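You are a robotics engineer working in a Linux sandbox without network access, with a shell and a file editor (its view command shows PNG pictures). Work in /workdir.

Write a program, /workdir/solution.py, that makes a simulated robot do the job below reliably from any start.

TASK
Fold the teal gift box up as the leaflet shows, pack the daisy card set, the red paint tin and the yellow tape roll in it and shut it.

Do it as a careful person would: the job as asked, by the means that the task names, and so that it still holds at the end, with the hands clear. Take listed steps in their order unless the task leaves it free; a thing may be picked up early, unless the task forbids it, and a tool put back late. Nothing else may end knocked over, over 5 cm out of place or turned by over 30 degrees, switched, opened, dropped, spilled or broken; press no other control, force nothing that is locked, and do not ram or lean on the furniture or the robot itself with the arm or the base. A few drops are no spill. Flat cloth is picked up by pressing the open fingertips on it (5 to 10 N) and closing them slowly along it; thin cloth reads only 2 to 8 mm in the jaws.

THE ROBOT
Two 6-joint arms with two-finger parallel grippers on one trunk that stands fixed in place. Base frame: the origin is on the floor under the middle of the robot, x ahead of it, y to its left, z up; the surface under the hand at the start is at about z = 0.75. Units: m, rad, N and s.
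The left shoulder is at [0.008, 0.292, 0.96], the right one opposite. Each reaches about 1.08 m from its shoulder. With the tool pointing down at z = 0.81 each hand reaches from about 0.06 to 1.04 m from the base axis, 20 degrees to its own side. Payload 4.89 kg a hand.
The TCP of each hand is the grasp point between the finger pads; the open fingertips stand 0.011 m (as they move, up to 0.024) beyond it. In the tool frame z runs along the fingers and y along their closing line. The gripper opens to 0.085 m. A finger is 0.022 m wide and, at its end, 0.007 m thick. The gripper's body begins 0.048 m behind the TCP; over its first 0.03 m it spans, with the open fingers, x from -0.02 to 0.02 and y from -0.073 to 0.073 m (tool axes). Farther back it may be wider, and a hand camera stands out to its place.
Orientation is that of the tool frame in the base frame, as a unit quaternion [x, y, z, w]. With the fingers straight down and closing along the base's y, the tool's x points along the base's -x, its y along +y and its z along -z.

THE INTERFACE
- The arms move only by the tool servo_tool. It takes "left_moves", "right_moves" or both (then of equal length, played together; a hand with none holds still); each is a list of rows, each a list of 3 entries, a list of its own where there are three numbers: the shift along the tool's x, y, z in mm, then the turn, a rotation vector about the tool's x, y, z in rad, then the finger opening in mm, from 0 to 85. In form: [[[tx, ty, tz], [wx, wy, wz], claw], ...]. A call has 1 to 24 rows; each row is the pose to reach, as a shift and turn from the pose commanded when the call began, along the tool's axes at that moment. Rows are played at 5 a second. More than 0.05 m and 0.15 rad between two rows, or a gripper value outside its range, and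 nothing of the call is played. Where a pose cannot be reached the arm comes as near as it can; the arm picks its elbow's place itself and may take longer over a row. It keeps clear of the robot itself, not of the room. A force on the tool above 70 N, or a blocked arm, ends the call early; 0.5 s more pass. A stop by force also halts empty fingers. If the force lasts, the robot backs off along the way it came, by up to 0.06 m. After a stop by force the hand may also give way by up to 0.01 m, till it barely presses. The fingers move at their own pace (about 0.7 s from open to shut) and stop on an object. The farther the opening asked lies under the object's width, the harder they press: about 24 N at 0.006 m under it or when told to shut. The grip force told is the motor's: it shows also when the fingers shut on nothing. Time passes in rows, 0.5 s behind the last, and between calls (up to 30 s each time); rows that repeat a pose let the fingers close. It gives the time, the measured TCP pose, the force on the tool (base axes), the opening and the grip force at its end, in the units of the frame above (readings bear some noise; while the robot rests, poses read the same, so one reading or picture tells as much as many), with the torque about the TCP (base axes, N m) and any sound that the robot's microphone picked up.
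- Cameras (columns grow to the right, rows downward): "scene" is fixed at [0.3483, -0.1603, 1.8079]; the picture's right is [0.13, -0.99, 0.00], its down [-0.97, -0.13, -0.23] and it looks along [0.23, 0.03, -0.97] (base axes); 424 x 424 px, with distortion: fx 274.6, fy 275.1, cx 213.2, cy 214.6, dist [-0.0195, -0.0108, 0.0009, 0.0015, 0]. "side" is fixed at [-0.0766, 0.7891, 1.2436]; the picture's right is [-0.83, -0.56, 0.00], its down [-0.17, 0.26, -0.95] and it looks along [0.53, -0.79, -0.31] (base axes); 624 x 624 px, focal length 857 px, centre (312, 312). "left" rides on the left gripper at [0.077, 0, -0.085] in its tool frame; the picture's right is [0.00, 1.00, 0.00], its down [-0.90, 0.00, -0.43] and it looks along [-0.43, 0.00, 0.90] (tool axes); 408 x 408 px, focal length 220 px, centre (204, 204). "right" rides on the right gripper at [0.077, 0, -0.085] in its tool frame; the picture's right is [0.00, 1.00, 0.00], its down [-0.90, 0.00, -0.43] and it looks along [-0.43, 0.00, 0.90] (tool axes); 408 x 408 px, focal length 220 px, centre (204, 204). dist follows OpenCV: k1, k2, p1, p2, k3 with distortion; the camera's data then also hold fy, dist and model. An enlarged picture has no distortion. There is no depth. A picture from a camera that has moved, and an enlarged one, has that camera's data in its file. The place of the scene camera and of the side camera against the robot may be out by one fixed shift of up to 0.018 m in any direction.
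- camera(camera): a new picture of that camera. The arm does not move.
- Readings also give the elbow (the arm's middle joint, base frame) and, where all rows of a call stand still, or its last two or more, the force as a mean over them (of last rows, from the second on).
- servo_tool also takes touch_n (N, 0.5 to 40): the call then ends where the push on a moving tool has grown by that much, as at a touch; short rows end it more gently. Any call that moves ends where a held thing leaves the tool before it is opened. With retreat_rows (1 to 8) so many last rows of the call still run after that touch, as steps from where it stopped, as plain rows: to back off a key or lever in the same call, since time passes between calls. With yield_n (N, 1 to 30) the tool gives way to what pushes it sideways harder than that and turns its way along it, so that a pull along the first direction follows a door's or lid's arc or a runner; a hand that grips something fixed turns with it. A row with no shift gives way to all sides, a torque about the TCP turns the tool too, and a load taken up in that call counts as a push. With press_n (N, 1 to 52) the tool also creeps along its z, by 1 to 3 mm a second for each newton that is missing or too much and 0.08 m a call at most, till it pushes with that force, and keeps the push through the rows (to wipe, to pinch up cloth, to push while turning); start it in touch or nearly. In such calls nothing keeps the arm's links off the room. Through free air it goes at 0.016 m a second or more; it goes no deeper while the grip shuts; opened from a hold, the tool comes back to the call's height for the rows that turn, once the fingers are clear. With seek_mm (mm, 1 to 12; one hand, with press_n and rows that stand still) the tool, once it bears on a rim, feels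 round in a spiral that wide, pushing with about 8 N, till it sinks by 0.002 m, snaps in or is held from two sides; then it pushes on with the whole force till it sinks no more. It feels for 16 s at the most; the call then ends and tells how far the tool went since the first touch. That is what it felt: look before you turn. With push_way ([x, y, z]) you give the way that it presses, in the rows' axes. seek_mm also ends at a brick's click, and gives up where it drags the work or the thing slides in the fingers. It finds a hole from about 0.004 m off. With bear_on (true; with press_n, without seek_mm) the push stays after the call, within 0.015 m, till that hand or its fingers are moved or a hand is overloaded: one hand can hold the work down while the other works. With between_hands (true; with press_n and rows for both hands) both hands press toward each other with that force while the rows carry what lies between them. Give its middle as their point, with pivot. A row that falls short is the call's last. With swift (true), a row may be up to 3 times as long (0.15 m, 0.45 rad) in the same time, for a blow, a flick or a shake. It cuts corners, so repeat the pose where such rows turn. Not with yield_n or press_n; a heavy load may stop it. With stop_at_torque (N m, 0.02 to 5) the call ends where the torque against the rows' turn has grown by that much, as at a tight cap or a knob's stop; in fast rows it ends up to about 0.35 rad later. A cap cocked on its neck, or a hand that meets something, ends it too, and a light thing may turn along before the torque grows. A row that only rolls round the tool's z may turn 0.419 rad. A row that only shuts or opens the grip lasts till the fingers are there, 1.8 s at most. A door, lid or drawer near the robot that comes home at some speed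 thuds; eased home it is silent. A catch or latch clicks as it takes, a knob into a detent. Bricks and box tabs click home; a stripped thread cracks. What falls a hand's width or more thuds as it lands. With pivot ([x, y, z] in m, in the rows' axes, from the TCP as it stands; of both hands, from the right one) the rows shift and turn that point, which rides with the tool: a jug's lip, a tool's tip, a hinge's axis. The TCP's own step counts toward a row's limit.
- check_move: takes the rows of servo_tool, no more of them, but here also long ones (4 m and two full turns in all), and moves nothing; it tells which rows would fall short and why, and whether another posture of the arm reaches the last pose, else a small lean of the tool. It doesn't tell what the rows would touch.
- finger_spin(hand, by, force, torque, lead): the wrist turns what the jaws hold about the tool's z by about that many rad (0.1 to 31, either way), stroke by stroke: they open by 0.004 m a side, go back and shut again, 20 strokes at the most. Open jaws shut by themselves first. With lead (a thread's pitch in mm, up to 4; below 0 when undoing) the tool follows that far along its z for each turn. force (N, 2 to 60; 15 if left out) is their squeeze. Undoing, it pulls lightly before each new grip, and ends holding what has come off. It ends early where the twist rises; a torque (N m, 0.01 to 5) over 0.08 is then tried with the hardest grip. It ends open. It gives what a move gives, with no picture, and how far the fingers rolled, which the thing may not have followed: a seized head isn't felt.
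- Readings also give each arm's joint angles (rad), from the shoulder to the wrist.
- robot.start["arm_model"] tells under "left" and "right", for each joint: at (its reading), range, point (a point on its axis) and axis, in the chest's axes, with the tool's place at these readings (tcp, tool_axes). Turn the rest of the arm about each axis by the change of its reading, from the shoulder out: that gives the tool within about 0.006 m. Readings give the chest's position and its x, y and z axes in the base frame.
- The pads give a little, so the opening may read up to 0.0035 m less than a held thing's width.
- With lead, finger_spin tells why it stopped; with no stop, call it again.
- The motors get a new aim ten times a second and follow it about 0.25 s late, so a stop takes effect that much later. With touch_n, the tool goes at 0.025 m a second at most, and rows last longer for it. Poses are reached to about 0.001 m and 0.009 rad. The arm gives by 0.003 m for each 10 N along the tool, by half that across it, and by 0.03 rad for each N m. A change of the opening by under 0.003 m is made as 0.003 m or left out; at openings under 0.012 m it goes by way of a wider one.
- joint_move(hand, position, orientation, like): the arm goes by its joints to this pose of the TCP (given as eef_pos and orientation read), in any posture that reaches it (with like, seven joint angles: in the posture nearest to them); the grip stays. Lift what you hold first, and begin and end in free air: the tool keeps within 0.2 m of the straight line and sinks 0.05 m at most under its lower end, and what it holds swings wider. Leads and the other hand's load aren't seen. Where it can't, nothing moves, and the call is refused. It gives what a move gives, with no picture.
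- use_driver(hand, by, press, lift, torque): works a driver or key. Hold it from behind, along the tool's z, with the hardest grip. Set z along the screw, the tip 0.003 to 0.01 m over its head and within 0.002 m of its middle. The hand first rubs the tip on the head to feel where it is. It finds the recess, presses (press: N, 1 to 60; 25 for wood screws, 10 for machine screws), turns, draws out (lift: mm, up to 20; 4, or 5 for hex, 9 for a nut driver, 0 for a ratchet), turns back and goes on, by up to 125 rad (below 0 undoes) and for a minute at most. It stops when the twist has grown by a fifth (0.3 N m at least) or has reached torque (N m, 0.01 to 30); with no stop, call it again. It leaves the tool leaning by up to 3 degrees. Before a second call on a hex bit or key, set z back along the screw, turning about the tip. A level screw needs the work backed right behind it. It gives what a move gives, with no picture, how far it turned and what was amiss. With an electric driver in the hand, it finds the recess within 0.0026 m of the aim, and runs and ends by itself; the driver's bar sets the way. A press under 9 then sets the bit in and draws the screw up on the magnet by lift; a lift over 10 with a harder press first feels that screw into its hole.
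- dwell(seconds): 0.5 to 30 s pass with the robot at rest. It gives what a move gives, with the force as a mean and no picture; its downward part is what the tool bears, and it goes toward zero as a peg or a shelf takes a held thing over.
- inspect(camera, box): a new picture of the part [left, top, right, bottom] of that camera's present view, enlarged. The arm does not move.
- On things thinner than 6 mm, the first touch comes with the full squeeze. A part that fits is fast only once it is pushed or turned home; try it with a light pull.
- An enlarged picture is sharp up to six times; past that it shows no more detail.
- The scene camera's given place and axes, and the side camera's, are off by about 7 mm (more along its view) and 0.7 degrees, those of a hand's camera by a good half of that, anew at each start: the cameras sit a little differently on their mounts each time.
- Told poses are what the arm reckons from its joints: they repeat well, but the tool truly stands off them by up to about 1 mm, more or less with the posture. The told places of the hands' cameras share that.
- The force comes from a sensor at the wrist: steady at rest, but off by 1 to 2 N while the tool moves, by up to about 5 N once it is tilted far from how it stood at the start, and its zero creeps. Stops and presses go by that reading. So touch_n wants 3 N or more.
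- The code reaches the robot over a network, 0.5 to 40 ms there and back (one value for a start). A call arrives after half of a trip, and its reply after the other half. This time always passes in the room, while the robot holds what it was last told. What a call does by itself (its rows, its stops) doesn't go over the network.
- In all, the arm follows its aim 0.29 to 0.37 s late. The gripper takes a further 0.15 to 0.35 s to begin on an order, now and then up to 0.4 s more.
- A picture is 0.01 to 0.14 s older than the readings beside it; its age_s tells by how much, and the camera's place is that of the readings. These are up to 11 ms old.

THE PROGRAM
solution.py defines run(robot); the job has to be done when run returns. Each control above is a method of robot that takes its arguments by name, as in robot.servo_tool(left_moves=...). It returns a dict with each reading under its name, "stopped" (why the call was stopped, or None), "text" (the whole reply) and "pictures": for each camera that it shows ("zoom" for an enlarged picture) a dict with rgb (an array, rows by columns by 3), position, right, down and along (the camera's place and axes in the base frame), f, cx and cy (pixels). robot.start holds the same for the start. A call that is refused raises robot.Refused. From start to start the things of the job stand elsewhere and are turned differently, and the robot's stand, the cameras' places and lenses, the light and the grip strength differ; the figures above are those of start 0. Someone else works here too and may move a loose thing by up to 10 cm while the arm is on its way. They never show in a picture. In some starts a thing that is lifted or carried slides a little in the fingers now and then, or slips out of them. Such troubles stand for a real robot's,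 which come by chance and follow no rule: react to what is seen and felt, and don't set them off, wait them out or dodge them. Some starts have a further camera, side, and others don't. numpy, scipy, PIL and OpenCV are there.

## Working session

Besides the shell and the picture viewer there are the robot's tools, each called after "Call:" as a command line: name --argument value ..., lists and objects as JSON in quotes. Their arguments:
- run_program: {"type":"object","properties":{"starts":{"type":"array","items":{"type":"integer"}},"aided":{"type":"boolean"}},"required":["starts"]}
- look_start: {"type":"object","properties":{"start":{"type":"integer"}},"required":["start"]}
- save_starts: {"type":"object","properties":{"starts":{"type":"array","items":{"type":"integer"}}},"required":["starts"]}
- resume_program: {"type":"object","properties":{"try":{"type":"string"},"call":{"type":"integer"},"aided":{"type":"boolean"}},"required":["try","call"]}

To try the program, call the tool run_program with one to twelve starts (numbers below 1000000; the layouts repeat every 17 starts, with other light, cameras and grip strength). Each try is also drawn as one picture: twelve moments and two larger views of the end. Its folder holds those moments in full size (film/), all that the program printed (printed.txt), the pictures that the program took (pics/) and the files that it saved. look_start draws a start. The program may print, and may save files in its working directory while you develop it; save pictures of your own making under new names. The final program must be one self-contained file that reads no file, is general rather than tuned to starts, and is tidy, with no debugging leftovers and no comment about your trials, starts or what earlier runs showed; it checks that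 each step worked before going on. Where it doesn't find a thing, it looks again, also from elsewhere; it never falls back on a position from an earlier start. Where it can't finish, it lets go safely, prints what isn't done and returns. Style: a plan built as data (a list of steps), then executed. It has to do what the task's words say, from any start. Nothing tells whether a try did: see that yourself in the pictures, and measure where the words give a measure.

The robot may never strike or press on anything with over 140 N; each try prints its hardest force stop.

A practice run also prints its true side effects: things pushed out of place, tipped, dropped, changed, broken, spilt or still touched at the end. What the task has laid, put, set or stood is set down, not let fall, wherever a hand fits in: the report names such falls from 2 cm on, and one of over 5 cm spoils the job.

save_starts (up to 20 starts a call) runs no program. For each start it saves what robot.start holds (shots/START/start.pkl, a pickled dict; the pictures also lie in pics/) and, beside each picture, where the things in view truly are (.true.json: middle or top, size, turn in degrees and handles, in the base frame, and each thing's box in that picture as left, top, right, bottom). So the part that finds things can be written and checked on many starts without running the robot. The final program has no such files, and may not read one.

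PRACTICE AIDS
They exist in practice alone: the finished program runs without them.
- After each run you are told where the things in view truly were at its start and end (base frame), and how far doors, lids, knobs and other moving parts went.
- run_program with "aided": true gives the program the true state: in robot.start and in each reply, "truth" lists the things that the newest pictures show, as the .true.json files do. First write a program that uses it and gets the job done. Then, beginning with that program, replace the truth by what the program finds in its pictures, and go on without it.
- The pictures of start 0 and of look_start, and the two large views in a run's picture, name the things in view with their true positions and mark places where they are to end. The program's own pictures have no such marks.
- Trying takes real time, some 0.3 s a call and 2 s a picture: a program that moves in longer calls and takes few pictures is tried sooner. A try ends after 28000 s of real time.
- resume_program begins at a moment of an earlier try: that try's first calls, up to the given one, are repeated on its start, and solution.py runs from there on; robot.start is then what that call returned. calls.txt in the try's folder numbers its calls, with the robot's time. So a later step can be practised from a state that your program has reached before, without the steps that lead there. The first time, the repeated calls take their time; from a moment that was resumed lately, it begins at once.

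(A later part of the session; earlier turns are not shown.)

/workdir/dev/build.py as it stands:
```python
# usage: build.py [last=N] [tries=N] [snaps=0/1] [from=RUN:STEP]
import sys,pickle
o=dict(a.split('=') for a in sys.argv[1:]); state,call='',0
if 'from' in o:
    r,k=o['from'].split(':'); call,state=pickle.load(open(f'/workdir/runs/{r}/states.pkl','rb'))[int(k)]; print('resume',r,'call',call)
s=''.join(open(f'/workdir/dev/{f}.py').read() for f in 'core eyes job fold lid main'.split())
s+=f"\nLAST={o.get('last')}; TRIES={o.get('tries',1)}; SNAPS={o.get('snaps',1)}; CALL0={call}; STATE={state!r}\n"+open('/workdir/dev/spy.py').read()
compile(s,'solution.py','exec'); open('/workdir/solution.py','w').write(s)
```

```bash
cd /workdir; cat dev/fold.py dev/lid.py; cat dev/mont.py dev/lay.py dev/dry2.py
```

```text
    # ------------------------------------------------------------ the tray

    def follow(self):
        """The box creeps together with the finger that holds it down."""
        for hand in self.arms.bearing:
            tip = self.arms.tip(hand)
            self.box = Place(*(self.box[:2] + (tip - self.anchor[hand])[:2]), self.box.yaw)
            self.anchor[hand] = tip

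    def press(self, hand, pose, force):
        A = self.arms
        A.fly({hand: pose._replace(p=pose.p + 12 * UP)}, 850)
        if not A.feel(hand, -17 * UP):
            raise Trouble('the holding hand did not meet the card')
        A.bear(hand, force)
        self.anchor[hand] = A.tip(hand)

    def pin(self, hand, y):
        self.press(hand, tip_pose(self.at(0, y, 4), self.attitude(OWN_SIDE[hand], 30, OWN_SIDE[hand])), 40)

    def hold(self, hand, y):
        """Has this hand hold the box's floor down, unless it does so already."""
        if hand not in self.arms.bearing:
            self.locate(hand)
            self.pin(hand, y)
            self.locate(other(hand))

    def prise(self, hand, hinge, out, length, camera, angle=48, depth=6.):
        """Lifts a flat flap by friction on its cut edge, far enough that it stays off the table."""
        A = self.arms
        u, R = self.way(out), self.attitude(camera)
        face = -PAD * np.sign(R[:, 1] @ u)

        def pose(r, a, z, shift=0.):
            return tip_pose(self.at(*hinge) + (r * cos(a) + shift) * u + (z + r * sin(a)) * UP, R, 0, face)

        A.fly({hand: pose(length + 12, 0, 5)}, 830)
        zero = A.force(hand)
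        for _ in range(8):
            A.go(hand, [pose(length + 12, 0, 5), pose(length + 7, 0, -.7)], step=8)
            if not A.feel(hand, -15 * u, force=5):
                break
            shift = (A.tip(hand, face) - self.at(*hinge)) @ u - 1 - length
            lifted = lambda a, z: pose(length - depth - min(a / 20, 1), a, z, shift)
            A.go(hand, [lifted(0, -1.5)] * 3 + [lifted(a, 0) for a in np.linspace(8, angle, 6)], hold=1)
            load = np.linalg.norm(A.force(hand) - zero)
            note('bite', shift, load)
            A.go(hand, pose(length + 14, angle - 20, 4), step=12)
            self.follow()
            if load > 3.5:
                break

    def scoop_pose(self, hinge, out, camera, r, a, lean, grip):
        """The lower finger of the open hand under a flap that stands at this angle."""
        u, R = self.way(out), self.attitude(camera, lean, out)
        p = self.at(*hinge, CARD / 2) + (r * cos(a) + CARD / 2 * sin(a)) * u + (r * sin(a) - CARD / 2 * cos(a)) * UP
        p[2] = max(p[2], TABLE + 4.5 * (a < 90))
        return tip_pose(p, R, grip, grip / 2 * np.sign(R[:, 1] @ u))

    def fold_side(self, side):
        """Card springs back by about half, so the side goes nearly flat onto the floor to stand upright after."""
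        A = self.arms
        self.hold('right', -20)
        hinge, out = (91.4 * SIDE[side], 20), 90 - 90 * SIDE[side]
        pose = lambda r, a: self.scoop_pose(hinge, out, 90, r, a, np.clip((180 - a) / 2, 8, 40), 40)
        self.prise('left', hinge, out, 38.4, 90)
        A.go('left', [pose(52, 25), pose(46, 0)])
        way = [pose(32.4, 0)] + [pose(32.4 + max(0, a - 130) / 15, a) for a in np.linspace(15, 176, 18)]
        A.go('left', way + [way[-1]._replace(p=way[-1].p - 7 * UP)], step=8, hold=2)
        note('folded', A.force('left'))
        A.go('left', [pose(32.4, a) for a in np.linspace(161, 75, 6)] + [pose(53, 60)], step=12)
        self.follow()
        self.folds[side + ' side'] = 85
        self.locate('left')
        return True

    def fold_ear(self, side, end):
        """One finger sweeps the ear round and pinches it to its side, which the other finger backs."""
        A = self.arms
        hand, sense = ('left', 1) if end == 'back' else ('right', -1)
        self.hold(other(hand), -20 if end == 'back' else 35)
        along, inward, R = self.way(90 * sense), -SIDE[side] * self.way(0), self.attitude(90 * sense)
        root = self.at(91.4 * SIDE[side], 65.7 * sense, 15)

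        def pose(a, grip=None, gap=0., lift=0.):
            off = max(11 * abs(sin(a)) + max(4.5 * cos(a), 0), 7 * abs(sin(a)) + 11.5 * cos(a)) + CARD / 2 + gap
            deep = 27 * sin(a) - off * cos(a)
            grip = grip or deep + 1
            return tip_pose(root + (27 * cos(a) + off * sin(a)) * along + (deep - grip / 2) * inward + lift * UP, R, grip)

        A.fly({hand: pose(-55, 45, 5, 45)}, 830)
        A.go(hand, pose(-55, 45, 5), step=15)
        A.go(hand, [pose(a, 45) for a in np.linspace(-55, 115, 13)] + [pose(115)] * 2
             + [pose(a) for a in np.linspace(125, 153, 5)], step=10, hold=3)
        note('ear', A.force(hand), A.pose(hand).grip, A.now[hand + '_grip_force'])
        A.go(hand, [pose(a, 45) for a in (153, 135, 110, 85)] + [pose(70, 45, 4), pose(70, 45, 4, 45)], step=20)
        self.folds['%s %s ear' % (side, end)] = 90
        self.locate(hand)
        return True

    def square(self, side):
        """Folding the ears pushes a side outward; this sets it upright again."""
        self.hold('left', 35)
        pose = lambda x: tip_pose(self.at(SIDE[side] * x, -45, 28), self.attitude(180))
        self.arms.fly({'right': pose(122)}, 830)
        self.arms.go('right', pose(102), step=8, hold=1)
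        self.arms.go('right', pose(122), step=12)
        return True

    def front_pose(self, y, z, lean, grip, across=0.):
        """A pose by its fingertips' place, inward from the front wall's crease and up from the table."""
        return tip_pose(self.at(0, -69.1 + y, z), self.attitude(180, lean, -90), grip, across)

    def raise_front(self):
        """Stands the front wall up and breaks the inner wall's crease, which pushing alone would leave straight."""
        A = self.arms
        self.hold('left', 35)
        self.prise('right', (0, -69.1), -90, 80.9, 180, angle=42, depth=4.5)
        outer = lambda y, z, lean: self.front_pose(y, z, lean, 50, -25)

        def pinched(wall, inner, grip=0):
            return self.front_pose(-45 * cos(wall) - 4 * cos(inner), 1.5 + 45 * sin(wall) + 4 * sin(inner), 90 - inner, grip)

        A.go('right', [outer(-95, 30, 45), outer(-88, 5, 45), outer(-55, 6, 45)], step=15)
        A.go('right', [outer(-50 * cos(a), 1.5 + 50 * sin(a), min(45, 90 - a)) for a in np.linspace(10, 80, 8)], step=10, hold=1)
        A.go('right', [pinched(80, 80, 14), pinched(80, 80)], step=5, hold=5)
        caught = A.pose('right').grip > CARD / 2
        note('front pinch', A.pose('right').grip)
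        if caught:
            A.go('right', [pinched(a, 110 - a * 3 / 8) for a in np.linspace(80, 0, 11)], step=8, hold=2)
            A.go('right', [pinched(a, 105 + a / 5) for a in np.linspace(0, 48, 5)] + [pinched(40, 90)], step=10)
        A.grip('right', 36)
        A.go('right', A.shifted('right', 50 * UP), step=15)
        self.follow()
        return caught

    def roll_front(self):
        """Rolls the inner wall over the ears, pinches it to the front wall and presses till its tabs click."""
        A = self.arms
        self.hold('left', 35)

        def inner(wall, top, down, lean, grip=None):
            a, b = wall + top, wall + top + down
            y = -38 * cos(wall) - 6.9 * cos(a) - 29 * cos(b) - 1.5 * sin(b)
            z = 1.5 + 38 * sin(wall) + 6.9 * sin(a) + 29 * sin(b) - 1.5 * cos(b)
            grip = grip or (y + 1.5) / cos(lean)
            return self.front_pose(y, z, lean, grip, grip / 2)

        A.fly({'right': self.front_pose(-75, 90, 20, 45, 22.5)}, 840)
        A.go('right', self.front_pose(-68, 48, 32, 45, 22.5), step=20)
        A.go('right', [inner(*a, 32, 45) for a in ((30, 8, 50), (45, 10, 53), (60, 12, 57), (75, 15, 62), (86, 20, 66))], step=8, hold=1)
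        for top, down, lean in ((40, 70, 24), (55, 80, 17), (62, 92, 12), (62, 104, 6), (62, 118, 0)):
            A.go('right', inner(90, top, down, lean), step=3, hold=1)
        A.grip('right', 0)
        note('rolled', A.pose('right').grip, A.force('right'), snap=True)
        self.follow()
        R = self.attitude(90, 25, 25)
        A.fly({'left': tip_pose(self.at(68, -65, 62), R)}, 830)
        A.feel('left', -22 * UP)
        A.move({'left': A.aim['left']}, hold=8, press_n=50, bear_on=True, push_way=(R.T @ -UP).tolist())
        for _ in range(3):
            note('pressed', A.pose('right').grip, A.force('left'), A.tip('left') - self.at(0, 0), snap=True)
            A.go('right', A.shifted('right', 1.2 * self.way(-90))._replace(grip=13), hold=5)
            locked = 'click' in A.now['text'] or A.tip('left')[2] < TABLE + 40.5
            note('opened', A.pose('right').grip, A.force('left'), A.tip('left') - self.at(0, 0), snap=True)
            if locked:
                break
            A.go('right', A.shifted('right', -1.2 * self.way(-90))._replace(grip=0), hold=5)
        A.grip('right', 30)
        A.move({h: A.shifted(h, 60 * UP) for h in HANDS}, step=12)
        if locked:
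            self.folds.update({name: 90 for name in PANELS if name not in LID})
        return locked

    # ------------------------------------------------------------ the lid

    def on_lid(self, slope, point, R, grip, resting=False):
        """A pose given in the frame of the raised lid: x across, y away from the back wall's crease, z to its inside."""
        turned, lies = (about(UP, self.box.yaw) @ about((1, 0, 0), a) for a in (slope, 43 if resting else slope))
        return tip_pose(self.at(0, 69.1, 1.5) + lies @ point, turned @ R, grip)

    def raise_back(self):
        """One hand tips the tray back, which lets the other get a finger under the lid and swing it up."""
        A = self.arms
        self.locate('right')

        def pinch(tilt, grip):
            T = about(UP, self.box.yaw) @ about((1, 0, 0), tilt)
            return tip_pose(self.at(0, -70.6) + T @ vec(0, 5, 18), T @ attitude(180), grip)

        scoop = lambda r, a: self.scoop_pose((0, 69.1), 90, 180, r, a, min(45, 90 - a), 50)
        A.fly({'right': pinch(0, 36), 'left': scoop(225, 0)}, 850)
        A.grip('right', 0)
        A.go('right', pinch(7, 0), turn=3, hold=1)
        A.go('left', scoop(178, 0), step=15)
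        A.go('right', [pinch(1, 0), pinch(1, 36)], turn=3, hold=3)
        self.pin('right', 10)
        A.go('left', [scoop(176 - a / 5, a) for a in np.linspace(5, 98, 14)], hold=1)
        note('back up', A.force('left'), snap=True)
        A.go('left', [scoop(160, a) for a in np.linspace(90, 40, 6)] + [scoop(230, 40)])
        self.folds['back wall'] = 40
        self.locate('left')
        return True

    def lid_flap(self, name):
        """A point of the crease, its axis, the way out from it and how the hand comes at it, in the lid's frame."""
        if name == 'flap':
            return vec(0, 167, 0), vec(1, 0, 0), vec(0, 1, 0), attitude(180, 90, 90)
        side = SIDE[name.split()[0]]
        return vec(87 * side, 139, 0), vec(0, -side, 0), vec(side, 0, 0), about(UP, -20 * side) @ attitude(180, 90, 90)

    def bend(self, name, angle):
        """Pinches a wing or the flap and turns it about its crease."""
        A = self.arms
        self.hold('right', 10)
        root, axis, out, R = self.lid_flap(name)
        r, slopes = (5, (60, 35)) if name == 'flap' else (20, (62, 62))

        def pose(a, grip, away=0., resting=False):
            T = about(axis, a)
            return self.on_lid(np.interp(a, (35, angle), slopes), root + T @ out * (r + away), T @ R, grip, resting)

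        A.fly({'left': pose(0, 76, 45, True)}, 930)
        A.go('left', [pose(0, 76, 3, True), pose(0, 24)], step=12)
        A.grip('left', 0)
        A.go('left', [pose(a, 0) for a in np.linspace(0, angle, 16)], turn=8.4, hold=1)
        caught = A.pose('left').grip > CARD / 2
        note('bent', A.pose('left').grip, snap=True)
        rest = .52 * angle
        A.go('left', [pose(a, 0) for a in np.linspace(angle, rest, 8)], turn=8.4)
        A.go('left', pose(rest, 26), hold=3)
        A.go('left', pose(rest, 26, 45), step=15)
        self.folds[name] = rest
        return caught

    def squeeze(self, name):
        """Presses a bent wing flat onto the lid, so that it springs back to a right angle."""
        A = self.arms
        self.hold('right', 10)
        root, axis, out, R = self.lid_flap(name)

        def pose(a, spare=0., away=0., resting=False):
            cant = min(60, (180 - a) / 2)
            T = about(axis, -cant)
            touch = about(axis, a) @ (23 * out - CARD / 2 * UP)
            grip = (touch[2] + CARD / 2) / cos(cant)
            middle = touch + T @ (10 * out - (grip - spare * (not resting)) / 2 * UP) + away * out
            return self.on_lid(70, root + middle, T @ R, max(0, grip + spare), resting)

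        A.fly({'left': pose(44, 48, 45, True)}, 930)
        A.go('left', [pose(44, 48, 0, True), pose(44, 30), pose(44, 2)], step=12, hold=1)
        A.go('left', [pose(a) for a in np.linspace(55, 100, 5)], step=6, hold=1)
        A.go('left', [pose(a) for a in np.linspace(110, 160, 6)] + [pose(172), pose(172)._replace(grip=0)], step=6, hold=3)
        doubled = 1.5 * CARD < A.pose('left').grip < 3 * CARD
        note('squeezed', A.pose('left').grip, snap=True)
        A.go('left', [pose(a, 4) for a in (150, 125, 100)] + [pose(85, 40, 5, True), pose(85, 40, 45, True)], step=12)
        self.folds[name] = 94
        return doubled

    def lid_pose(self, wall, lid, along, press=0.):
        """One finger on the lid's outside and the other behind the back wall, with the two at these slopes."""
        y = 69.1 + 39.1 * cos(wall) + along * cos(lid) + (CARD / 2 - press) * sin(lid)
        z = 1.5 + 39.1 * sin(wall) + along * sin(lid) - (CARD / 2 - press) * cos(lid)
        return tip_pose(self.at(0, y, z), self.attitude(180, min(192 - lid, 38), 90), 55, -27.5 - PAD * (lid < 150))

    def flap_pose(self, lid, flap, press=0.):
        """Closed fingertips on the flap's outside."""
        a = lid + flap
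        y = 69.1 + 127.8 * cos(lid) + 16 * cos(a) + (CARD / 2 - press) * sin(a)
        z = 40.6 + 127.8 * sin(lid) + 16 * sin(a) - (CARD / 2 - press) * cos(a)
        return tip_pose(self.at(0, y, z), self.attitude(180, 65, -90), 0, PAD * (a > 245))

    def shut(self):
        """The flap's own spring against the inner wall keeps the lid shut, so it is bent no further than needed."""
        A = self.arms
        self.locate('left')
        before = lambda y, z: self.front_pose(y, z, 65, 0)
        A.fly({'left': self.lid_pose(30, 30, 175)}, 930)
        self.press('right', self.front_pose(8, 40, 30, 0), 25)
        A.go('left', [self.lid_pose(30, 30, 116)] + [self.lid_pose(min(a - 4, 91), a, np.interp(a, (100, 135), (116, 60)))
                                                     for a in np.linspace(45, 135, 9)], step=20, hold=1)
        self.follow()
        A.ease('right')
        A.go('right', before(-46, 75), step=15)
        A.go('left', [self.lid_pose(90, a, 55) for a in (143, 152, 162)], step=8, hold=2)
        note('162', A.force('left'), snap=True)
        A.go('right', [self.flap_pose(162, 50, -12), self.flap_pose(162, 50)], step=12)
        A.go('right', [self.flap_pose(162, a, (a - 50) / 10) for a in np.linspace(60, 91, 5)], step=4, hold=1)
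        note('tucked', A.force('left'), A.force('right'), snap=True)
        A.move({'left': [self.lid_pose(90, a, 55, 2) for a in (166, 169)] + [self.lid_pose(90, 172, 55, 3)],
                'right': [self.flap_pose(a, 91, 4) for a in (166, 169)]}, step=2, hold=1)
        note('172', A.force('left'), A.force('right'), snap=True)
        A.go('right', before(-41, 70), step=6)
        A.go('left', self.lid_pose(90, 180, 55, 4), step=2, hold=2)
        note('home', A.force('left'), A.tip('left', -27.5) - self.at(0, 0), snap=True)
        A.go('left', [A.shifted('left', 4 * self.way(90)), A.shifted('left', 4 * self.way(90) + 60 * UP)], step=6)
        self.folds.update({'back wall': 87, 'lid': 93, 'flap': 86})
        self.locate('left')
        return True
import sys,glob
from PIL import Image, ImageDraw
# usage: mont.py size cols files...
sz=int(sys.argv[1]); cols=int(sys.argv[2]); fs=sys.argv[3:]
rows=(len(fs)+cols-1)//cols
im=Image.new('RGB',(sz*cols,sz*rows))
for i,f in enumerate(fs):
    a=Image.open(f).convert('RGB').resize((sz,sz),Image.LANCZOS)
    ImageDraw.Draw(a).text((3,3),f.split('/')[-1][:-4],fill=(255,255,0))
    im.paste(a,(sz*(i%cols),sz*(i//cols)))
im.save('/tmp/m.png')
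import json,glob,pickle,numpy as np,cv2
def truth(s):
    T={}
    for f in glob.glob(f'/workdir/shots/{s}/pics/*.true.json'):
        d=json.load(open(f))
        for t in (d if isinstance(d,list) else d['things']): T[t['name']]=t
    return T
if __name__=='__main__':
    E=pickle.load(open('dev/est.pkl','rb')); tiles=[]
    P=lambda p:(int((0.7-p[1])*220),int((1.1-p[0])*220))
    for s in range(17):
        T=truth(s); im=np.full((230,340,3),255,np.uint8)
        def rect(c,sz,yaw,col):
            a=np.radians(yaw); R=np.array([[np.cos(a),-np.sin(a)],[np.sin(a),np.cos(a)]])
            cv2.polylines(im,[np.array([P(np.array(c[:2])+R@(np.array(k)*sz[:2]/2)) for k in((1,1),(1,-1),(-1,-1),(-1,1))])],True,col,1)
        row=[]
        for n,col in(('daisy card set',(200,100,0)),('red paint tin',(0,0,255)),('yellow tape roll',(0,180,220)),('leaflet',(0,0,0))):
            if n in T: rect(T[n]['centre'],np.array(T[n]['size']),T[n]['yaw'],col); row.append(f"{n[:4]} {T[n]['centre'][:2]} {T[n]['size'] if s<3 else ''} {T[n]['yaw']:.0f}")
        c,y=E[s]; c=np.array(c[:2]); u=np.array([-np.sin(y),np.cos(y)]); rect(c+u*.056,np.array([.26,.418]),np.degrees(y),(120,120,0)); cv2.circle(im,P(c+u*.24),3,(120,120,0),-1)
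        rect((.56,.106),np.array([.26,.418]),0,(200,200,200)); rect((.6,.1),np.array([.8,1.7]),0,(220,220,220))
        cv2.putText(im,str(s),(3,15),0,.5,(0,0,0)); tiles.append(im); print(s,' | '.join(row),T['teal gift box']['size'] if 'teal gift box' in T else '')
    tiles+=[tiles[0]*0]*3
    cv2.imwrite('/tmp/m.png',np.vstack([np.hstack(tiles[i:i+4]) for i in range(0,20,4)]))
import sys
sys.argv=[0,'pass']; exec(open('/workdir/dev/dry.py').read().replace("n['text']='click'","n['text']='click'; n['left_grip_force']=n['right_grip_force']=20"))
note=lambda *a,**k:None
J.box=HOME; J.items={CARDS:Place(430,470,0),TIN:Place(430,580,0),TAPE:Place(630,-430,0)}
Job.view=lambda s,h:None; Job.locate=lambda s,h:s.overlook(h); Job.see=lambda *a:True; Job.holds=lambda *a:True; Job.packed=lambda s,i:s.overlook('left'); fit_outline=lambda v,f,p,*a:(p,1)
for st in PLAN[3:]:
    st.skill(J,*st.args); F.report(st.what[-22:].rjust(22)+' ')
```

```bash
cd /workdir; python3 dev/build.py last=4 tries=1
```

```text
(no output)
```

Call:
run_program --starts '[1,2,3,5]' --aided true

```text
start 1: the program ran to its end; ended at 300 s after 161 calls; force stops 0; side effects: none; picture: runs/044_start1/film.png
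truly, at the start (base frame, m): teal gift box middle [0.388, -0.232, 0.751], turned 147.0 degrees; daisy card set middle [0.602, 0.002, 0.759], turned -171.0 degrees; teal gift box inside top [0.387, -0.233, 0.753], turned 147.0 degrees; red paint tin middle [0.7, 0.017, 0.76], turned 66.0 degrees; yellow tape roll middle [0.699, -0.16, 0.759], turned 113.0 degrees; leaflet middle [0.808, -0.433, 0.883], turned -102.0 degrees; teal gift box left back ear middle [0.434, -0.365, 0.751], turned to 0.0 degrees (shut 90.0, open 0.0); teal gift box left lid wing middle [0.379, -0.433, 0.751], turned to 0.0 degrees (shut 90.0, open 0.0); teal gift box left side middle [0.481, -0.291, 0.751], turned to 0.0 degrees (shut 90.0, open 0.0); teal gift box inner wall middle [0.46, -0.12, 0.751], turned to 0.0 degrees (shut 90.0, open 0.0); teal gift box wall top middle [0.448, -0.139, 0.751], turned to -0.0 degrees (shut 90.0, open 0.0); teal gift box left front ear middle [0.529, -0.216, 0.751], turned to 0.0 degrees (shut 90.0, open 0.0); teal gift box back wall middle [0.341, -0.306, 0.751], turned to -0.0 degrees (shut 90.0, open 0.0); teal gift box lid middle [0.296, -0.376, 0.751], turned to 0.0 degrees (shut 90.0, open 0.0); teal gift box front wall middle [0.436, -0.157, 0.751], turned to -0.0 degrees (shut 90.0, open 0.0); teal gift box right front ear middle [0.343, -0.097, 0.751], turned to 0.0 degrees (shut 90.0, open 0.0)
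truly, at the end (base frame, m): teal gift box middle [0.578, 0.042, 0.752], turned 3.0 degrees; daisy card set middle [0.544, 0.58, 0.759], turned -180.0 degrees; teal gift box inside top [0.578, 0.043, 0.753], turned 3.0 degrees; red paint tin middle [0.436, 0.47, 0.76], turned -180.0 degrees; yellow tape roll middle [0.433, 0.58, 0.759], turned 146.0 degrees; teal gift box back wall middle [0.574, 0.13, 0.752], turned to -0.0 degrees (shut 90.0, open 0.0); teal gift box left side middle [0.468, 0.036, 0.752], turned to -0.0 degrees (shut 90.0, open 0.0); teal gift box right side middle [0.689, 0.047, 0.752], turned to 0.0 degrees (shut 90.0, open 0.0); teal gift box left back ear middle [0.464, 0.124, 0.752], turned to 0.3 degrees (shut 90.0, open 0.0); teal gift box front wall middle [0.582, -0.047, 0.752], turned to 0.0 degrees (shut 90.0, open 0.0); teal gift box right back ear middle [0.684, 0.134, 0.752], turned to 0.8 degrees (shut 90.0, open 0.0); teal gift box lid middle [0.57, 0.213, 0.752], turned to 0.0 degrees (shut 90.0, open 0.0); teal gift box wall top middle [0.583, -0.069, 0.752], turned to 0.0 degrees (shut 90.0, open 0.0); teal gift box left front ear middle [0.472, -0.053, 0.752], turned to 0.0 degrees (shut 90.0, open 0.0); teal gift box inner wall middle [0.584, -0.091, 0.752], turned to 0.0 degrees (shut 90.0, open 0.0); teal gift box right front ear middle [0.693, -0.042, 0.752], turned to 0.1 degrees (shut 90.0, open 0.0)
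truly, parts that move: teal gift box left back ear turns from 90 (shut) to 0 (open) degrees: 0 at the start, 0 to 0.3 on the way, 0.3 at the end; teal gift box left lid wing turns from 90 (shut) to 0 (open) degrees: 0 at the start, 0 to 0 on the way, 0 at the end; teal gift box left side turns from 90 (shut) to 0 (open) degrees: 0 at the start, 0 to 0.2 on the way, -0 at the end; teal gift box inner wall turns from 90 (shut) to 0 (open) degrees: 0 at the start, 0 to 0 on the way, 0 at the end; teal gift box wall top turns from 90 (shut) to 0 (open) degrees: -0 at the start, -0 to -0 on the way, 0 at the end; teal gift box left front ear turns from 90 (shut) to 0 (open) degrees: 0 at the start, 0 to 0.5 on the way, 0 at the end; teal gift box back wall turns from 90 (shut) to 0 (open) degrees: -0 at the start, -0 to -0 on the way, -0 at the end; teal gift box lid turns from 90 (shut) to 0 (open) degrees: 0 at the start, 0 to 0 on the way, 0 at the end

start 2: the program ran to its end; ended at 156 s after 87 calls; force stops 0; side effects: none; picture: runs/044_start2/film.png
truly, at the start (base frame, m): teal gift box middle [0.478, -0.203, 0.751], turned -64.0 degrees; daisy card set middle [0.441, -0.012, 0.759], turned 61.0 degrees; teal gift box inside top [0.48, -0.203, 0.753], turned -64.0 degrees; red paint tin middle [0.741, 0.097, 0.76], turned 37.0 degrees; yellow tape roll middle [0.409, -0.402, 0.759], turned 133.0 degrees; teal gift box left lid wing middle [0.59, -0.036, 0.751], turned to 0.0 degrees (shut 90.0, open 0.0); teal gift box left back ear middle [0.508, -0.066, 0.751], turned to 0.0 degrees (shut 90.0, open 0.0); teal gift box lid middle [0.632, -0.128, 0.751], turned to 0.0 degrees (shut 90.0, open 0.0); teal gift box right front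 ear middle [0.447, -0.342, 0.751], turned to 0.0 degrees (shut 90.0, open 0.0); teal gift box left side middle [0.43, -0.104, 0.751], turned to 0.0 degrees (shut 90.0, open 0.0); teal gift box lid flap middle [0.703, -0.093, 0.751], turned to 0.0 degrees (shut 90.0, open 0.0); teal gift box right side middle [0.527, -0.303, 0.751], turned to 0.0 degrees (shut 90.0, open 0.0); teal gift box back wall middle [0.558, -0.164, 0.751], turned to -0.0 degrees (shut 90.0, open 0.0); leaflet middle [0.889, -0.552, 0.883], turned -102.0 degrees; teal gift box right back ear middle [0.605, -0.264, 0.751], turned to 0.0 degrees (shut 90.0, open 0.0); teal gift box left front ear middle [0.35, -0.143, 0.751], turned to 0.0 degrees (shut 90.0, open 0.0)
truly, at the end (base frame, m): teal gift box middle [0.572, 0.046, 0.752], turned -4.0 degrees; daisy card set middle [0.427, 0.47, 0.759], turned -180.0 degrees; teal gift box inside top [0.572, 0.047, 0.753], turned -4.0 degrees; red paint tin middle [0.431, 0.579, 0.76], turned 0.0 degrees; yellow tape roll middle [0.409, -0.402, 0.759], turned 133.0 degrees; teal gift box back wall middle [0.578, 0.134, 0.752], turned to -0.0 degrees (shut 90.0, open 0.0); teal gift box left side middle [0.461, 0.054, 0.752], turned to 0.0 degrees (shut 90.0, open 0.0); teal gift box right side middle [0.682, 0.038, 0.752], turned to -0.0 degrees (shut 90.0, open 0.0); teal gift box front wall middle [0.565, -0.042, 0.752], turned to 0.1 degrees (shut 90.0, open 0.0); teal gift box left back ear middle [0.468, 0.141, 0.752], turned to 0.0 degrees (shut 90.0, open 0.0); teal gift box right back ear middle [0.688, 0.125, 0.752], turned to 0.1 degrees (shut 90.0, open 0.0); teal gift box lid middle [0.584, 0.216, 0.752], turned to 0.0 degrees (shut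 90.0, open 0.0); teal gift box wall top middle [0.564, -0.065, 0.752], turned to -0.0 degrees (shut 90.0, open 0.0); teal gift box left front ear middle [0.455, -0.035, 0.752], turned to 0.0 degrees (shut 90.0, open 0.0); teal gift box inner wall middle [0.562, -0.087, 0.752], turned to -0.0 degrees (shut 90.0, open 0.0); teal gift box right front ear middle [0.676, -0.051, 0.752], turned to 0.0 degrees (shut 90.0, open 0.0)
truly, parts that move: teal gift box left lid wing turns from 90 (shut) to 0 (open) degrees: 0 at the start, 0 to 0 on the way, -0 at the end; teal gift box left back ear turns from 90 (shut) to 0 (open) degrees: 0 at the start, 0 to 0 on the way, 0 at the end; teal gift box lid turns from 90 (shut) to 0 (open) degrees: 0 at the start, 0 to 0 on the way, 0 at the end; teal gift box right front ear turns from 90 (shut) to 0 (open) degrees: 0 at the start, 0 to 0 on the way, 0 at the end; teal gift box left side turns from 90 (shut) to 0 (open) degrees: 0 at the start, 0 to 0 on the way, 0 at the end; teal gift box lid flap turns from 90 (shut) to 0 (open) degrees: 0 at the start, 0 to 0 on the way, 0 at the end; teal gift box right side turns from 90 (shut) to 0 (open) degrees: 0 at the start, 0 to 0.1 on the way, -0 at the end; teal gift box back wall turns from 90 (shut) to 0 (open) degrees: -0 at the start, -0 to -0 on the way, -0 at the end

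start 3: the program ran to its end; ended at 240 s after 143 calls; force stops 0; side effects: none; picture: runs/044_start3/film.png
truly, at the start (base frame, m): teal gift box middle [0.492, -0.118, 0.751], turned 72.0 degrees; daisy card set middle [0.457, 0.112, 0.759], turned 169.0 degrees; teal gift box inside top [0.491, -0.117, 0.753], turned 72.0 degrees; red paint tin middle [0.636, 0.155, 0.76], turned 167.0 degrees; yellow tape roll middle [0.534, -0.362, 0.759], turned 26.0 degrees; teal gift box left front ear middle [0.543, -0.25, 0.751], turned to 0.0 degrees (shut 90.0, open 0.0); teal gift box left side middle [0.458, -0.223, 0.751], turned to 0.0 degrees (shut 90.0, open 0.0); teal gift box right back ear middle [0.443, 0.014, 0.751], turned to 0.0 degrees (shut 90.0, open 0.0); teal gift box right side middle [0.526, -0.013, 0.751], turned to 0.0 degrees (shut 90.0, open 0.0); teal gift box wall top middle [0.598, -0.152, 0.751], turned to -0.0 degrees (shut 90.0, open 0.0); teal gift box front wall middle [0.576, -0.145, 0.751], turned to -0.0 degrees (shut 90.0, open 0.0); teal gift box inner wall middle [0.619, -0.159, 0.751], turned to 0.0 degrees (shut 90.0, open 0.0); teal gift box right front ear middle [0.611, -0.04, 0.751], turned to 0.0 degrees (shut 90.0, open 0.0); teal gift box right lid wing middle [0.358, 0.031, 0.751], turned to 0.0 degrees (shut 90.0, open 0.0); teal gift box left back ear middle [0.375, -0.196, 0.751], turned to 0.0 degrees (shut 90.0, open 0.0); teal gift box back wall middle [0.408, -0.091, 0.751], turned to -0.0 degrees (shut 90.0, open 0.0)
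truly, at the end (base frame, m): teal gift box middle [0.579, 0.045, 0.752], turned 3.0 degrees; daisy card set middle [0.43, 0.579, 0.759], turned 180.0 degrees; teal gift box inside top [0.578, 0.046, 0.753], turned 3.0 degrees; red paint tin middle [0.431, 0.472, 0.76], turned -179.0 degrees; yellow tape roll middle [0.534, -0.362, 0.759], turned 26.0 degrees; teal gift box back wall middle [0.574, 0.133, 0.752], turned to -0.0 degrees (shut 90.0, open 0.0); teal gift box right side middle [0.689, 0.051, 0.752], turned to 0.0 degrees (shut 90.0, open 0.0); teal gift box right back ear middle [0.684, 0.138, 0.752], turned to 0.1 degrees (shut 90.0, open 0.0); teal gift box left side middle [0.468, 0.038, 0.752], turned to -0.0 degrees (shut 90.0, open 0.0); teal gift box front wall middle [0.584, -0.044, 0.752], turned to 0.0 degrees (shut 90.0, open 0.0); teal gift box left back ear middle [0.463, 0.126, 0.752], turned to 0.1 degrees (shut 90.0, open 0.0); teal gift box lid middle [0.569, 0.216, 0.752], turned to 0.0 degrees (shut 90.0, open 0.0); teal gift box wall top middle [0.585, -0.066, 0.752], turned to -0.0 degrees (shut 90.0, open 0.0); teal gift box right front ear middle [0.694, -0.038, 0.752], turned to 0.0 degrees (shut 90.0, open 0.0); teal gift box inner wall middle [0.586, -0.088, 0.752], turned to -0.0 degrees (shut 90.0, open 0.0); teal gift box left front ear middle [0.473, -0.051, 0.752], turned to 0.0 degrees (shut 90.0, open 0.0)
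truly, parts that move: teal gift box left front ear turns from 90 (shut) to 0 (open) degrees: 0 at the start, 0 to 0.1 on the way, 0 at the end; teal gift box left side turns from 90 (shut) to 0 (open) degrees: 0 at the start, 0 to 0.1 on the way, -0 at the end; teal gift box right back ear turns from 90 (shut) to 0 (open) degrees: 0 at the start, 0 to 0.1 on the way, 0.1 at the end; teal gift box right side turns from 90 (shut) to 0 (open) degrees: 0 at the start, 0 to 0 on the way, 0 at the end; teal gift box wall top turns from 90 (shut) to 0 (open) degrees: -0 at the start, -0 to -0 on the way, -0 at the end; teal gift box front wall turns from 90 (shut) to 0 (open) degrees: -0 at the start, -0 to -0 on the way, 0 at the end; teal gift box inner wall turns from 90 (shut) to 0 (open) degrees: 0 at the start, 0 to 0 on the way, -0 at the end; teal gift box right front ear turns from 90 (shut) to 0 (open) degrees: 0 at the start, 0 to 0 on the way, 0 at the end

start 5: the program ran to its end; ended at 190 s after 100 calls; force stops 0; side effects: none; picture: runs/044_start5/film.png
truly, at the start (base frame, m): teal gift box middle [0.497, -0.067, 0.751], turned -127.0 degrees; daisy card set middle [0.512, 0.139, 0.759], turned -79.0 degrees; teal gift box inside top [0.499, -0.068, 0.753], turned -127.0 degrees; red paint tin middle [0.619, 0.129, 0.76], turned 38.0 degrees; yellow tape roll middle [0.53, -0.381, 0.759], turned -93.0 degrees; leaflet middle [0.805, -0.498, 0.883], turned -101.0 degrees; teal gift box right lid wing middle [0.576, -0.252, 0.751], turned to 0.0 degrees (shut 90.0, open 0.0); teal gift box left front ear middle [0.492, 0.075, 0.751], turned to 0.0 degrees (shut 90.0, open 0.0); teal gift box lid flap middle [0.697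, -0.217, 0.751], turned to 0.0 degrees (shut 90.0, open 0.0); teal gift box left side middle [0.564, 0.021, 0.751], turned to 0.0 degrees (shut 90.0, open 0.0); teal gift box lid middle [0.634, -0.17, 0.751], turned to 0.0 degrees (shut 90.0, open 0.0); teal gift box right back ear middle [0.501, -0.208, 0.751], turned to 0.0 degrees (shut 90.0, open 0.0); teal gift box inner wall middle [0.391, 0.013, 0.751], turned to 0.0 degrees (shut 90.0, open 0.0); teal gift box wall top middle [0.409, -0.001, 0.751], turned to -0.0 degrees (shut 90.0, open 0.0); teal gift box front wall middle [0.427, -0.014, 0.751], turned to -0.0 degrees (shut 90.0, open 0.0); teal gift box back wall middle [0.568, -0.12, 0.751], turned to -0.0 degrees (shut 90.0, open 0.0)
truly, at the end (base frame, m): teal gift box middle [0.579, 0.041, 0.752], turned -3.0 degrees; daisy card set middle [0.43, 0.47, 0.759], turned 0.0 degrees; teal gift box inside top [0.579, 0.042, 0.753], turned -3.0 degrees; red paint tin middle [0.433, 0.58, 0.76], turned 0.0 degrees; yellow tape roll middle [0.53, -0.381, 0.759], turned -93.0 degrees; teal gift box back wall middle [0.583, 0.129, 0.752], turned to -0.0 degrees (shut 90.0, open 0.0); teal gift box left side middle [0.469, 0.046, 0.752], turned to 0.0 degrees (shut 90.0, open 0.0); teal gift box left back ear middle [0.473, 0.133, 0.752], turned to 0.2 degrees (shut 90.0, open 0.0); teal gift box right side middle [0.69, 0.036, 0.752], turned to 0.0 degrees (shut 90.0, open 0.0); teal gift box right back ear middle [0.693, 0.123, 0.752], turned to 0.3 degrees (shut 90.0, open 0.0); teal gift box lid middle [0.587, 0.212, 0.752], turned to 0.0 degrees (shut 90.0, open 0.0); teal gift box front wall middle [0.575, -0.047, 0.752], turned to 0.0 degrees (shut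 90.0, open 0.0); teal gift box wall top middle [0.574, -0.07, 0.752], turned to 0.0 degrees (shut 90.0, open 0.0); teal gift box left lid wing middle [0.486, 0.219, 0.751], turned to -0.0 degrees (shut 90.0, open 0.0); teal gift box right lid wing middle [0.688, 0.21, 0.752], turned to 0.0 degrees (shut 90.0, open 0.0); teal gift box left front ear middle [0.465, -0.043, 0.752], turned to 0.1 degrees (shut 90.0, open 0.0)
truly, parts that move: teal gift box right lid wing turns from 90 (shut) to 0 (open) degrees: 0 at the start, 0 to 0 on the way, 0 at the end; teal gift box left front ear turns from 90 (shut) to 0 (open) degrees: 0 at the start, 0 to 0.1 on the way, 0.1 at the end; teal gift box lid flap turns from 90 (shut) to 0 (open) degrees: 0 at the start, 0 to 0 on the way, 0 at the end; teal gift box left side turns from 90 (shut) to 0 (open) degrees: 0 at the start, 0 to 0.1 on the way, 0 at the end; teal gift box lid turns from 90 (shut) to 0 (open) degrees: 0 at the start, 0 to 0 on the way, 0 at the end; teal gift box right back ear turns from 90 (shut) to 0 (open) degrees: 0 at the start, 0 to 0.3 on the way, 0.3 at the end; teal gift box inner wall turns from 90 (shut) to 0 (open) degrees: 0 at the start, 0 to 0 on the way, 0 at the end; teal gift box wall top turns from 90 (shut) to 0 (open) degrees: -0 at the start, -0 to -0 on the way, 0 at the end
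```

```bash
cd /workdir; for s in 1 2 3 5; do echo == $s; cat runs/044_start$s/notes.txt | cut -c1-170; done
```

```text
== 1
[0 0s] STEP 0 clear the way for the blank
[9 15s]    see red True [700.   13.2  66.6] err[ 0.  -3.8  0.6] 
[18 31s]    see red True [780.7  26.2  72.4] err[ 0.7 -2.8  0.4] 
[22 39s]    see red True [779.9  34.4  72.7] err[-0.1  5.4  0.7] 
[34 64s]    see yellow True [ 695.2 -158.1  -90. ] err[ -3.8   1.9 -23. ] 
[52 98s]    see pastel True [598.9   5.6   9.1] err[-3.1  3.6  0.1] 
[57 109s]    TEXT stopped in row 8 (left hand): the held thing left the tool; the commanded pose is now the measured one
[72 132s]    see pastel True [582.6 155.3   6.9] err[-4.4  2.3 -0.1] 
[91 164s] STEP 1 bring the blank in front of the robot
[102 193s]    located [574.6  73.8 134.1]  err[-1.   0.8  0.2] 
[110 208s]    located [608.9 124.9 133.9]  err[-0.3  2.5  0.5] 
[120 231s]    located [606.   63.3  55.7]  err[-2.1  3.4  0.2] 
[129 252s]    located [577.4  46.2   3. ]  err[-0.6  4.4  0.3] 
[129 252s] STEP 2 clear the room around the blank
[139 263s] STEP 3 line up the hand cameras
== 2
[0 0s] STEP 0 clear the way for the blank
[9 13s]    see pastel True [440.4 -14.4  60.7] err[-0.6 -2.4 -0.3] 
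[21 37s]    see red True [740.7  96.9  37.7] err[-0.3 -0.1  0.7] 
[40 67s] STEP 1 bring the blank in front of the robot
[51 92s]    located [523.5  36.5 -63.2]  err[ 0.5 -3.5  0.2] 
[60 114s]    located [572.4  43.1  -4. ]  err[ 0.4 -2.7  0.1] 
[60 114s] STEP 2 clear the room around the blank
[65 119s] STEP 3 line up the hand cameras
== 3
[0 0s] STEP 0 clear the way for the blank
[9 14s]    see pastel True [457.1 112.5 -11.5] err[ 0.1  0.5 -0.5] 
[15 23s]    see pastel True [493.3 161.9 -10.8] err[-0.7 -0.1  0.2] 
[18 26s]    see pastel True [493.9 162.4 -10.8] err[-0.1  0.4  0.2] 
[23 36s]    TEXT stopped in row 11 (left hand): the held thing left the tool; the commanded pose is now the measured one
[27 42s]    see red True [634.8 155.6 -12.8] err[-1.2  0.6  0.2] 
[50 82s]    see pastel True [445.8 399.2  -2.4] err[-0.2  0.2 -0.4] 
[56 90s]    see pastel True [445.8 399.3  -2.5] err[-0.2  0.3 -0.5] 
[62 99s]    see pastel True [445.5 399.2  -2.5] err[-0.5  0.2 -0.5] 
[68 108s]    see pastel True [445.7 399.2  -2.5] err[-0.3  0.2 -0.5] 
[74 116s]    see pastel True [445.6 399.1  -2.5] err[-0.4  0.1 -0.5] 
[93 146s] STEP 1 bring the blank in front of the robot
[102 169s]    located [605.4  50.1  66.8]  err[ 1.6  1.1 -0. ] 
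[111 191s]    located [579.2  44.7   3.2]  err[ 0.6 -0.1 -0. ] 
[111 191s] STEP 2 clear the room around the blank
[121 203s] STEP 3 line up the hand cameras
== 5
[0 0s] STEP 0 clear the way for the blank
[9 15s]    see pastel True [507.7 138.  -79.1] err[-4.3 -1.  -0.1] 
[21 40s]    see red True [615.2 125.4  38.2] err[-3.8 -3.6  0.2] 
[40 71s] STEP 1 bring the blank in front of the robot
[49 94s]    located [ 535.2  113.2 -127. ]  err[0.4 6.2 0.3] 
[59 119s]    located [552.   63.9 -51.8]  err[0.4 6.1 0.2] 
[68 140s]    located [580.   46.3  -2.4]  err[0.8 5.3 0.1] 
[68 140s] STEP 2 clear the room around the blank
[78 152s] STEP 3 line up the hand cameras
```

```bash
cd /workdir; sed -n '8,24p;48,84p' runs/044_start3/log.txt | cut -c1-125; sed -n 48,60p runs/044_start3/calls.txt | cut -c1-220
```

```text
11 servo_tool t=18.2 [457.3 112.2 778.7] F[ 0.2 -0.9  1.2] w85.2 q[0.391, 0.414, 0.0, 2.15, 2.564, 1.574, 0.194] | [ 460.  -3
12 servo_tool t=19.9 [457.3 112.3 778.7] F[ 0.4 -0.5  0.7] w85.2 q[0.391, 0.414, 0.0, 2.152, 2.566, 1.573, 0.192] | [ 460.  -
13 servo_tool t=22.0 [456.5 113.2 915.1] F[ 0.3 -0.1 -1. ] w85.2 q[0.386, 0.143, 0.0, 2.033, 2.176, 1.566, 0.187] | [ 460.  -
14 servo_tool t=22.9 [456.5 113.2 915. ] F[ 0.5 -0.1 -0.8] w85.2 q[0.386, 0.143, 0.0, 2.033, 2.176, 1.566, 0.187] | [ 460.  -
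16 servo_tool t=24.7 [492.8 162.3 915.3] F[-0.6 -0.6 -0.1] w85.2 q[0.264, 0.148, 0.0, 2.026, 2.175, 1.564, 0.073] | [ 460.  -
17 servo_tool t=25.6 [492.7 162.2 915.3] F[-0.6 -0.6 -0.2] w85.2 q[0.265, 0.148, 0.0, 2.026, 2.175, 1.564, 0.075] | [ 460.  -
19 servo_tool t=27.1 [493.7 162.6 814.8] F[-0.3  0.  -0.3] w85.2 q[0.264, 0.333, 0.0, 2.126, 2.457, 1.564, 0.073] | [ 460.1 -
20 servo_tool t=29.4 [493.4 162.4 774.9] F[ 0.  -0.5  0.3] w85.2 q[0.264, 0.424, 0.0, 2.149, 2.571, 1.564, 0.073] | [ 460.  -
21 servo_tool t=31.9 [493.4 162.4 774.9] F[ 0.3 -0.7  0.3] w55.3 q[0.264, 0.424, 0.0, 2.149, 2.571, 1.564, 0.073] | [ 460.  -
22 servo_tool t=33.6 [493.6 162.6 824.7] F[-0.2 -0.5 -1.4] w55.3 q[0.264, 0.312, 0.0, 2.119, 2.431, 1.564, 0.073] | [ 460.  -
23 servo_tool t=36.3 [430.4 469.8 818.5] F[ 0.3  0.6 -0.2] w51.7 q[-0.504, 0.065, 0.0, 2.473, 2.532, 1.566, -0.51] | [ 460.  
24 servo_tool t=37.2 [430.2 470.  820.1] F[ 0.6  0.1 -0.1] w51.7 q[-0.504, 0.059, 0.0, 2.471, 2.525, 1.566, -0.51] | [ 460.  
25 servo_tool t=40.9 [635.3 155.6 916.8] F[-0.1  0.3  0.1] w85.2 q[0.216, 0.424, 0.0, 1.648, 2.072, 1.567, -0.017] | [ 460.  
26 servo_tool t=41.7 [635.3 155.4 916.7] F[ 0.1 -0.1 -0.2] w85.2 q[0.216, 0.424, 0.0, 1.649, 2.073, 1.566, -0.017] | [ 460.1 
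28 servo_tool t=44.0 [634.4 155.  817.2] F[ 0.1  0.1 -0.1] w76.3 q[0.218, 0.56, 0.0, 1.738, 2.299, 1.571, -0.007] | [ 460.  -
29 servo_tool t=46.3 [634.4 155.3 776.7] F[ 0.1 -0.3  0.3] w76.3 q[0.218, 0.627, 0.0, 1.758, 2.384, 1.571, -0.007] | [ 460.  
30 servo_tool t=48.8 [634.3 155.4 776.8] F[ 0.1 -0.6  0.4] w48.5 q[0.218, 0.627, 0.0, 1.758, 2.384, 1.571, -0.007] | [ 460.  
60 servo_tool t=98.1 [445.9 399.  914.9] F[-0.3 -0.3 -0.4] w85.2 q[-0.3, -0.141, 0.0, 2.32, 2.18, 1.569, -0.342] | [ 459.7 -3
61 servo_tool t=99.0 [445.9 398.9 914.9] F[-0.2 -0.3 -0.3] w85.2 q[-0.3, -0.14, 0.0, 2.32, 2.18, 1.569, -0.342] | [ 459.7 -39
63 servo_tool t=100.5 [444.9 398.3 815. ] F[ 0.  -0.1  0. ] w85.2 q[-0.3, 0.103, 0.0, 2.45, 2.552, 1.569, -0.34] | [ 459.7 -3
64 servo_tool t=103.0 [445.3 398.8 780. ] F[-0.1 -0.1 -0.3] w85.2 q[-0.297, 0.216, 0.0, 2.475, 2.695, 1.574, -0.337] | [ 459.
65 servo_tool t=104.7 [445.3 398.8 780. ] F[-0.1 -0.4  0. ] w85.2 q[-0.298, 0.216, 0.0, 2.475, 2.695, 1.573, -0.337] | [ 459.
66 servo_tool t=106.8 [445.8 400.1 914.9] F[ 0.2 -0.5 -0.6] w85.2 q[-0.307, -0.14, 0.0, 2.316, 2.171, 1.562, -0.356] | [ 459.
67 servo_tool t=107.7 [445.9 400.1 914.9] F[ 0.2 -0.3 -0.4] w85.2 q[-0.307, -0.138, 0.0, 2.316, 2.173, 1.562, -0.356] | [ 459
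69 servo_tool t=109.2 [446.  399.3 814.5] F[-0.1 -0.3 -0.2] w85.2 q[-0.305, 0.105, 0.0, 2.445, 2.543, 1.564, -0.354] | [ 459.
70 servo_tool t=111.7 [445.9 399.5 779.6] F[ 0.4  0.1 -0.2] w85.2 q[-0.304, 0.218, 0.0, 2.471, 2.686, 1.567, -0.351] | [ 459.
71 servo_tool t=113.4 [445.9 399.4 780. ] F[0.3 0.3 0. ] w85.2 q[-0.304, 0.216, 0.0, 2.471, 2.684, 1.567, -0.351] | [ 459.6 -
72 servo_tool t=115.5 [445.4 399.1 915.6] F[ 0.  -0.6 -0.9] w85.2 q[-0.304, -0.143, 0.0, 2.32, 2.175, 1.567, -0.342] | [ 459.
73 servo_tool t=116.3 [445.4 399.1 915.5] F[ 0.1 -0.7 -0.8] w85.2 q[-0.304, -0.143, 0.0, 2.32, 2.175, 1.567, -0.342] | [ 459.
75 servo_tool t=118.0 [445.6 399.1 815.8] F[ 0.1 -0.4  0.3] w85.2 q[-0.304, 0.101, 0.0, 2.447, 2.546, 1.567, -0.342] | [ 459.
76 servo_tool t=120.3 [445.4 398.9 775.5] F[0.3 0.4 0. ] w85.2 q[-0.304, 0.23, 0.0, 2.478, 2.707, 1.567, -0.342] | [ 459.7 -3
77 servo_tool t=122.8 [445.7 398.6 777.9] F[ 0.5 -0.5  4.2] w54.7 q[-0.3, 0.225, 0.0, 2.477, 2.704, 1.569, -0.339] | [ 459.6 
78 servo_tool t=124.5 [445.7 398.7 825.8] F[ 0.3 -0.1 -1.2] w54.7 q[-0.3, 0.072, 0.0, 2.436, 2.508, 1.569, -0.339] | [ 459.7 
79 servo_tool t=126.8 [429.3 579.7 820.5] F[ 0.  -0.8 -0.5] w54.7 q[-0.749, 0.124, 0.0, 2.398, 2.519, 1.569, -0.749] | [ 459.
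80 servo_tool t=127.7 [429.4 579.7 805.4] F[-0.6 -0.2  0.2] w54.7 q[-0.749, 0.168, 0.0, 2.41, 2.574, 1.569, -0.749] | [ 459.6
81 servo_tool t=129.9 [430.  580.  782.3] F[-0.1 -0.6  1.3] w54.7 q[-0.749, 0.239, 0.0, 2.426, 2.665, 1.569, -0.749] | [ 459.
82 servo_tool t=132.0 [429.2 579.9 782.1] F[ 0.2 -0.2  0.6] w61.2 q[-0.749, 0.237, 0.0, 2.428, 2.665, 1.569, -0.749] | [ 459.
83 servo_tool t=133.5 [429.6 579.8 837.4] F[ 0.   0.  -0.4] w61.2 q[-0.749, 0.077, 0.0, 2.382, 2.457, 1.569, -0.747] | [ 459.
84 servo_tool t=138.4 [ 601.   149.3 1199.2] F[-0.2  0.   0.1] w84.8 q[0.239, 0.25, 0.0, 1.141, 1.388, 1.569, -1.33] | [ 600.
85 servo_tool t=139.3 [ 600.9  149.5 1199.3] F[-0.3  0.2 -0.1] w84.8 q[0.239, 0.25, 0.0, 1.143, 1.388, 1.567, -1.33] | [ 600.
87 servo_tool t=140.2 [ 600.9  149.5 1199.3] F[ 0.  -0.1  0.1] w84.8 q[0.239, 0.25, 0.0, 1.143, 1.388, 1.567, -1.33] | [ 600.
89 servo_tool t=144.0 [ 520.2  519.1 1200.1] F[0.2 0.  0. ] w84.8 q[-0.501, -0.082, 0.0, 1.503, 1.415, 1.571, -2.07] | [ 480.
90 servo_tool t=144.9 [ 520.1  519.3 1200. ] F[0.2 0.  0.2] w84.8 q[-0.501, -0.084, 0.0, 1.503, 1.415, 1.573, -2.07] | [ 481.
92 servo_tool t=145.8 [ 520.1  519.3 1200. ] F[ 0.2 -0.1  0.1] w84.8 q[-0.501, -0.084, 0.0, 1.503, 1.415, 1.573, -2.07] | [ 4
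94 servo_tool t=149.8 [ 520.1  519.3 1200. ] F[-0.1 -0.1  0.2] w84.8 q[-0.501, -0.084, 0.0, 1.503, 1.415, 1.573, -2.07] | [ 4
95 servo_tool t=154.9 [ 450.4 -104.9  784.5] F[-0.2 -0.6 -0.2] w0.0 q[0.724, 0.651, 0.0, 1.682, 2.33, 1.569, 0.724] | [ 459.7
96 servo_tool t=156.7 [ 450.1 -104.8  777.3] F[ 0.  -0.4  0.9] w0.0 q[0.724, 0.663, 0.0, 1.686, 2.347, 1.569, 0.724] | [ 459.
97 servo_tool t=157.6 [ 450.1 -104.8  777. ] F[-2.7  1.8 11.5] w0.0 q[0.724, 0.665, 0.0, 1.686, 2.347, 1.569, 0.724] | [ 459.
98 servo_tool t=163.1 [575.   94.4 776.9] F[-5.  -0.5 12.1] w0.0 q[0.342, 0.59, 0.0, 1.829, 2.416, 1.569, 0.342] | [ 459.4 -3
99 servo_tool t=164.0 [575.3  94.7 801.8] F[ 0.  -0.9 -0.5] w0.0 q[0.34, 0.545, 0.0, 1.819, 2.36, 1.571, 0.342] | [ 459.6 -39
100 servo_tool t=168.2 [ 598.   188.  1000.2] F[-0.1 -1.  -0.6] w85.2 q[0.175, 0.239, 0.0, 1.672, 1.913, 1.567, -1.396] | [ 4
101 servo_tool t=169.1 [ 598.   187.9 1000.1] F[ 0.  -1.  -0.4] w85.2 q[0.175, 0.239, 0.0, 1.672, 1.913, 1.567, -1.395] | [ 4
103 servo_tool t=174.1 [478.7 213.3 783.8] F[0.3 0.5 0.6] w0.0 q[0.169, 0.342, 0.0, 2.253, 2.601, 1.574, 0.754] | [643.2 -86.
104 servo_tool t=175.8 [478.7 213.3 777.2] F[-0.3 -0.7  0.7] w0.0 q[0.169, 0.36, 0.0, 2.257, 2.623, 1.574, 0.752] | [643.1 -8
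48 80.7 s servo_tool
49 81.6 s servo_tool
50 81.6 s inspect
51 83.2 s servo_tool
52 85.7 s servo_tool
53 87.4 s servo_tool
54 89.5 s servo_tool
55 90.4 s servo_tool
56 90.4 s inspect
57 91.9 s servo_tool
58 94.3 s servo_tool
59 96.0 s servo_tool
60 98.1 s servo_tool
```

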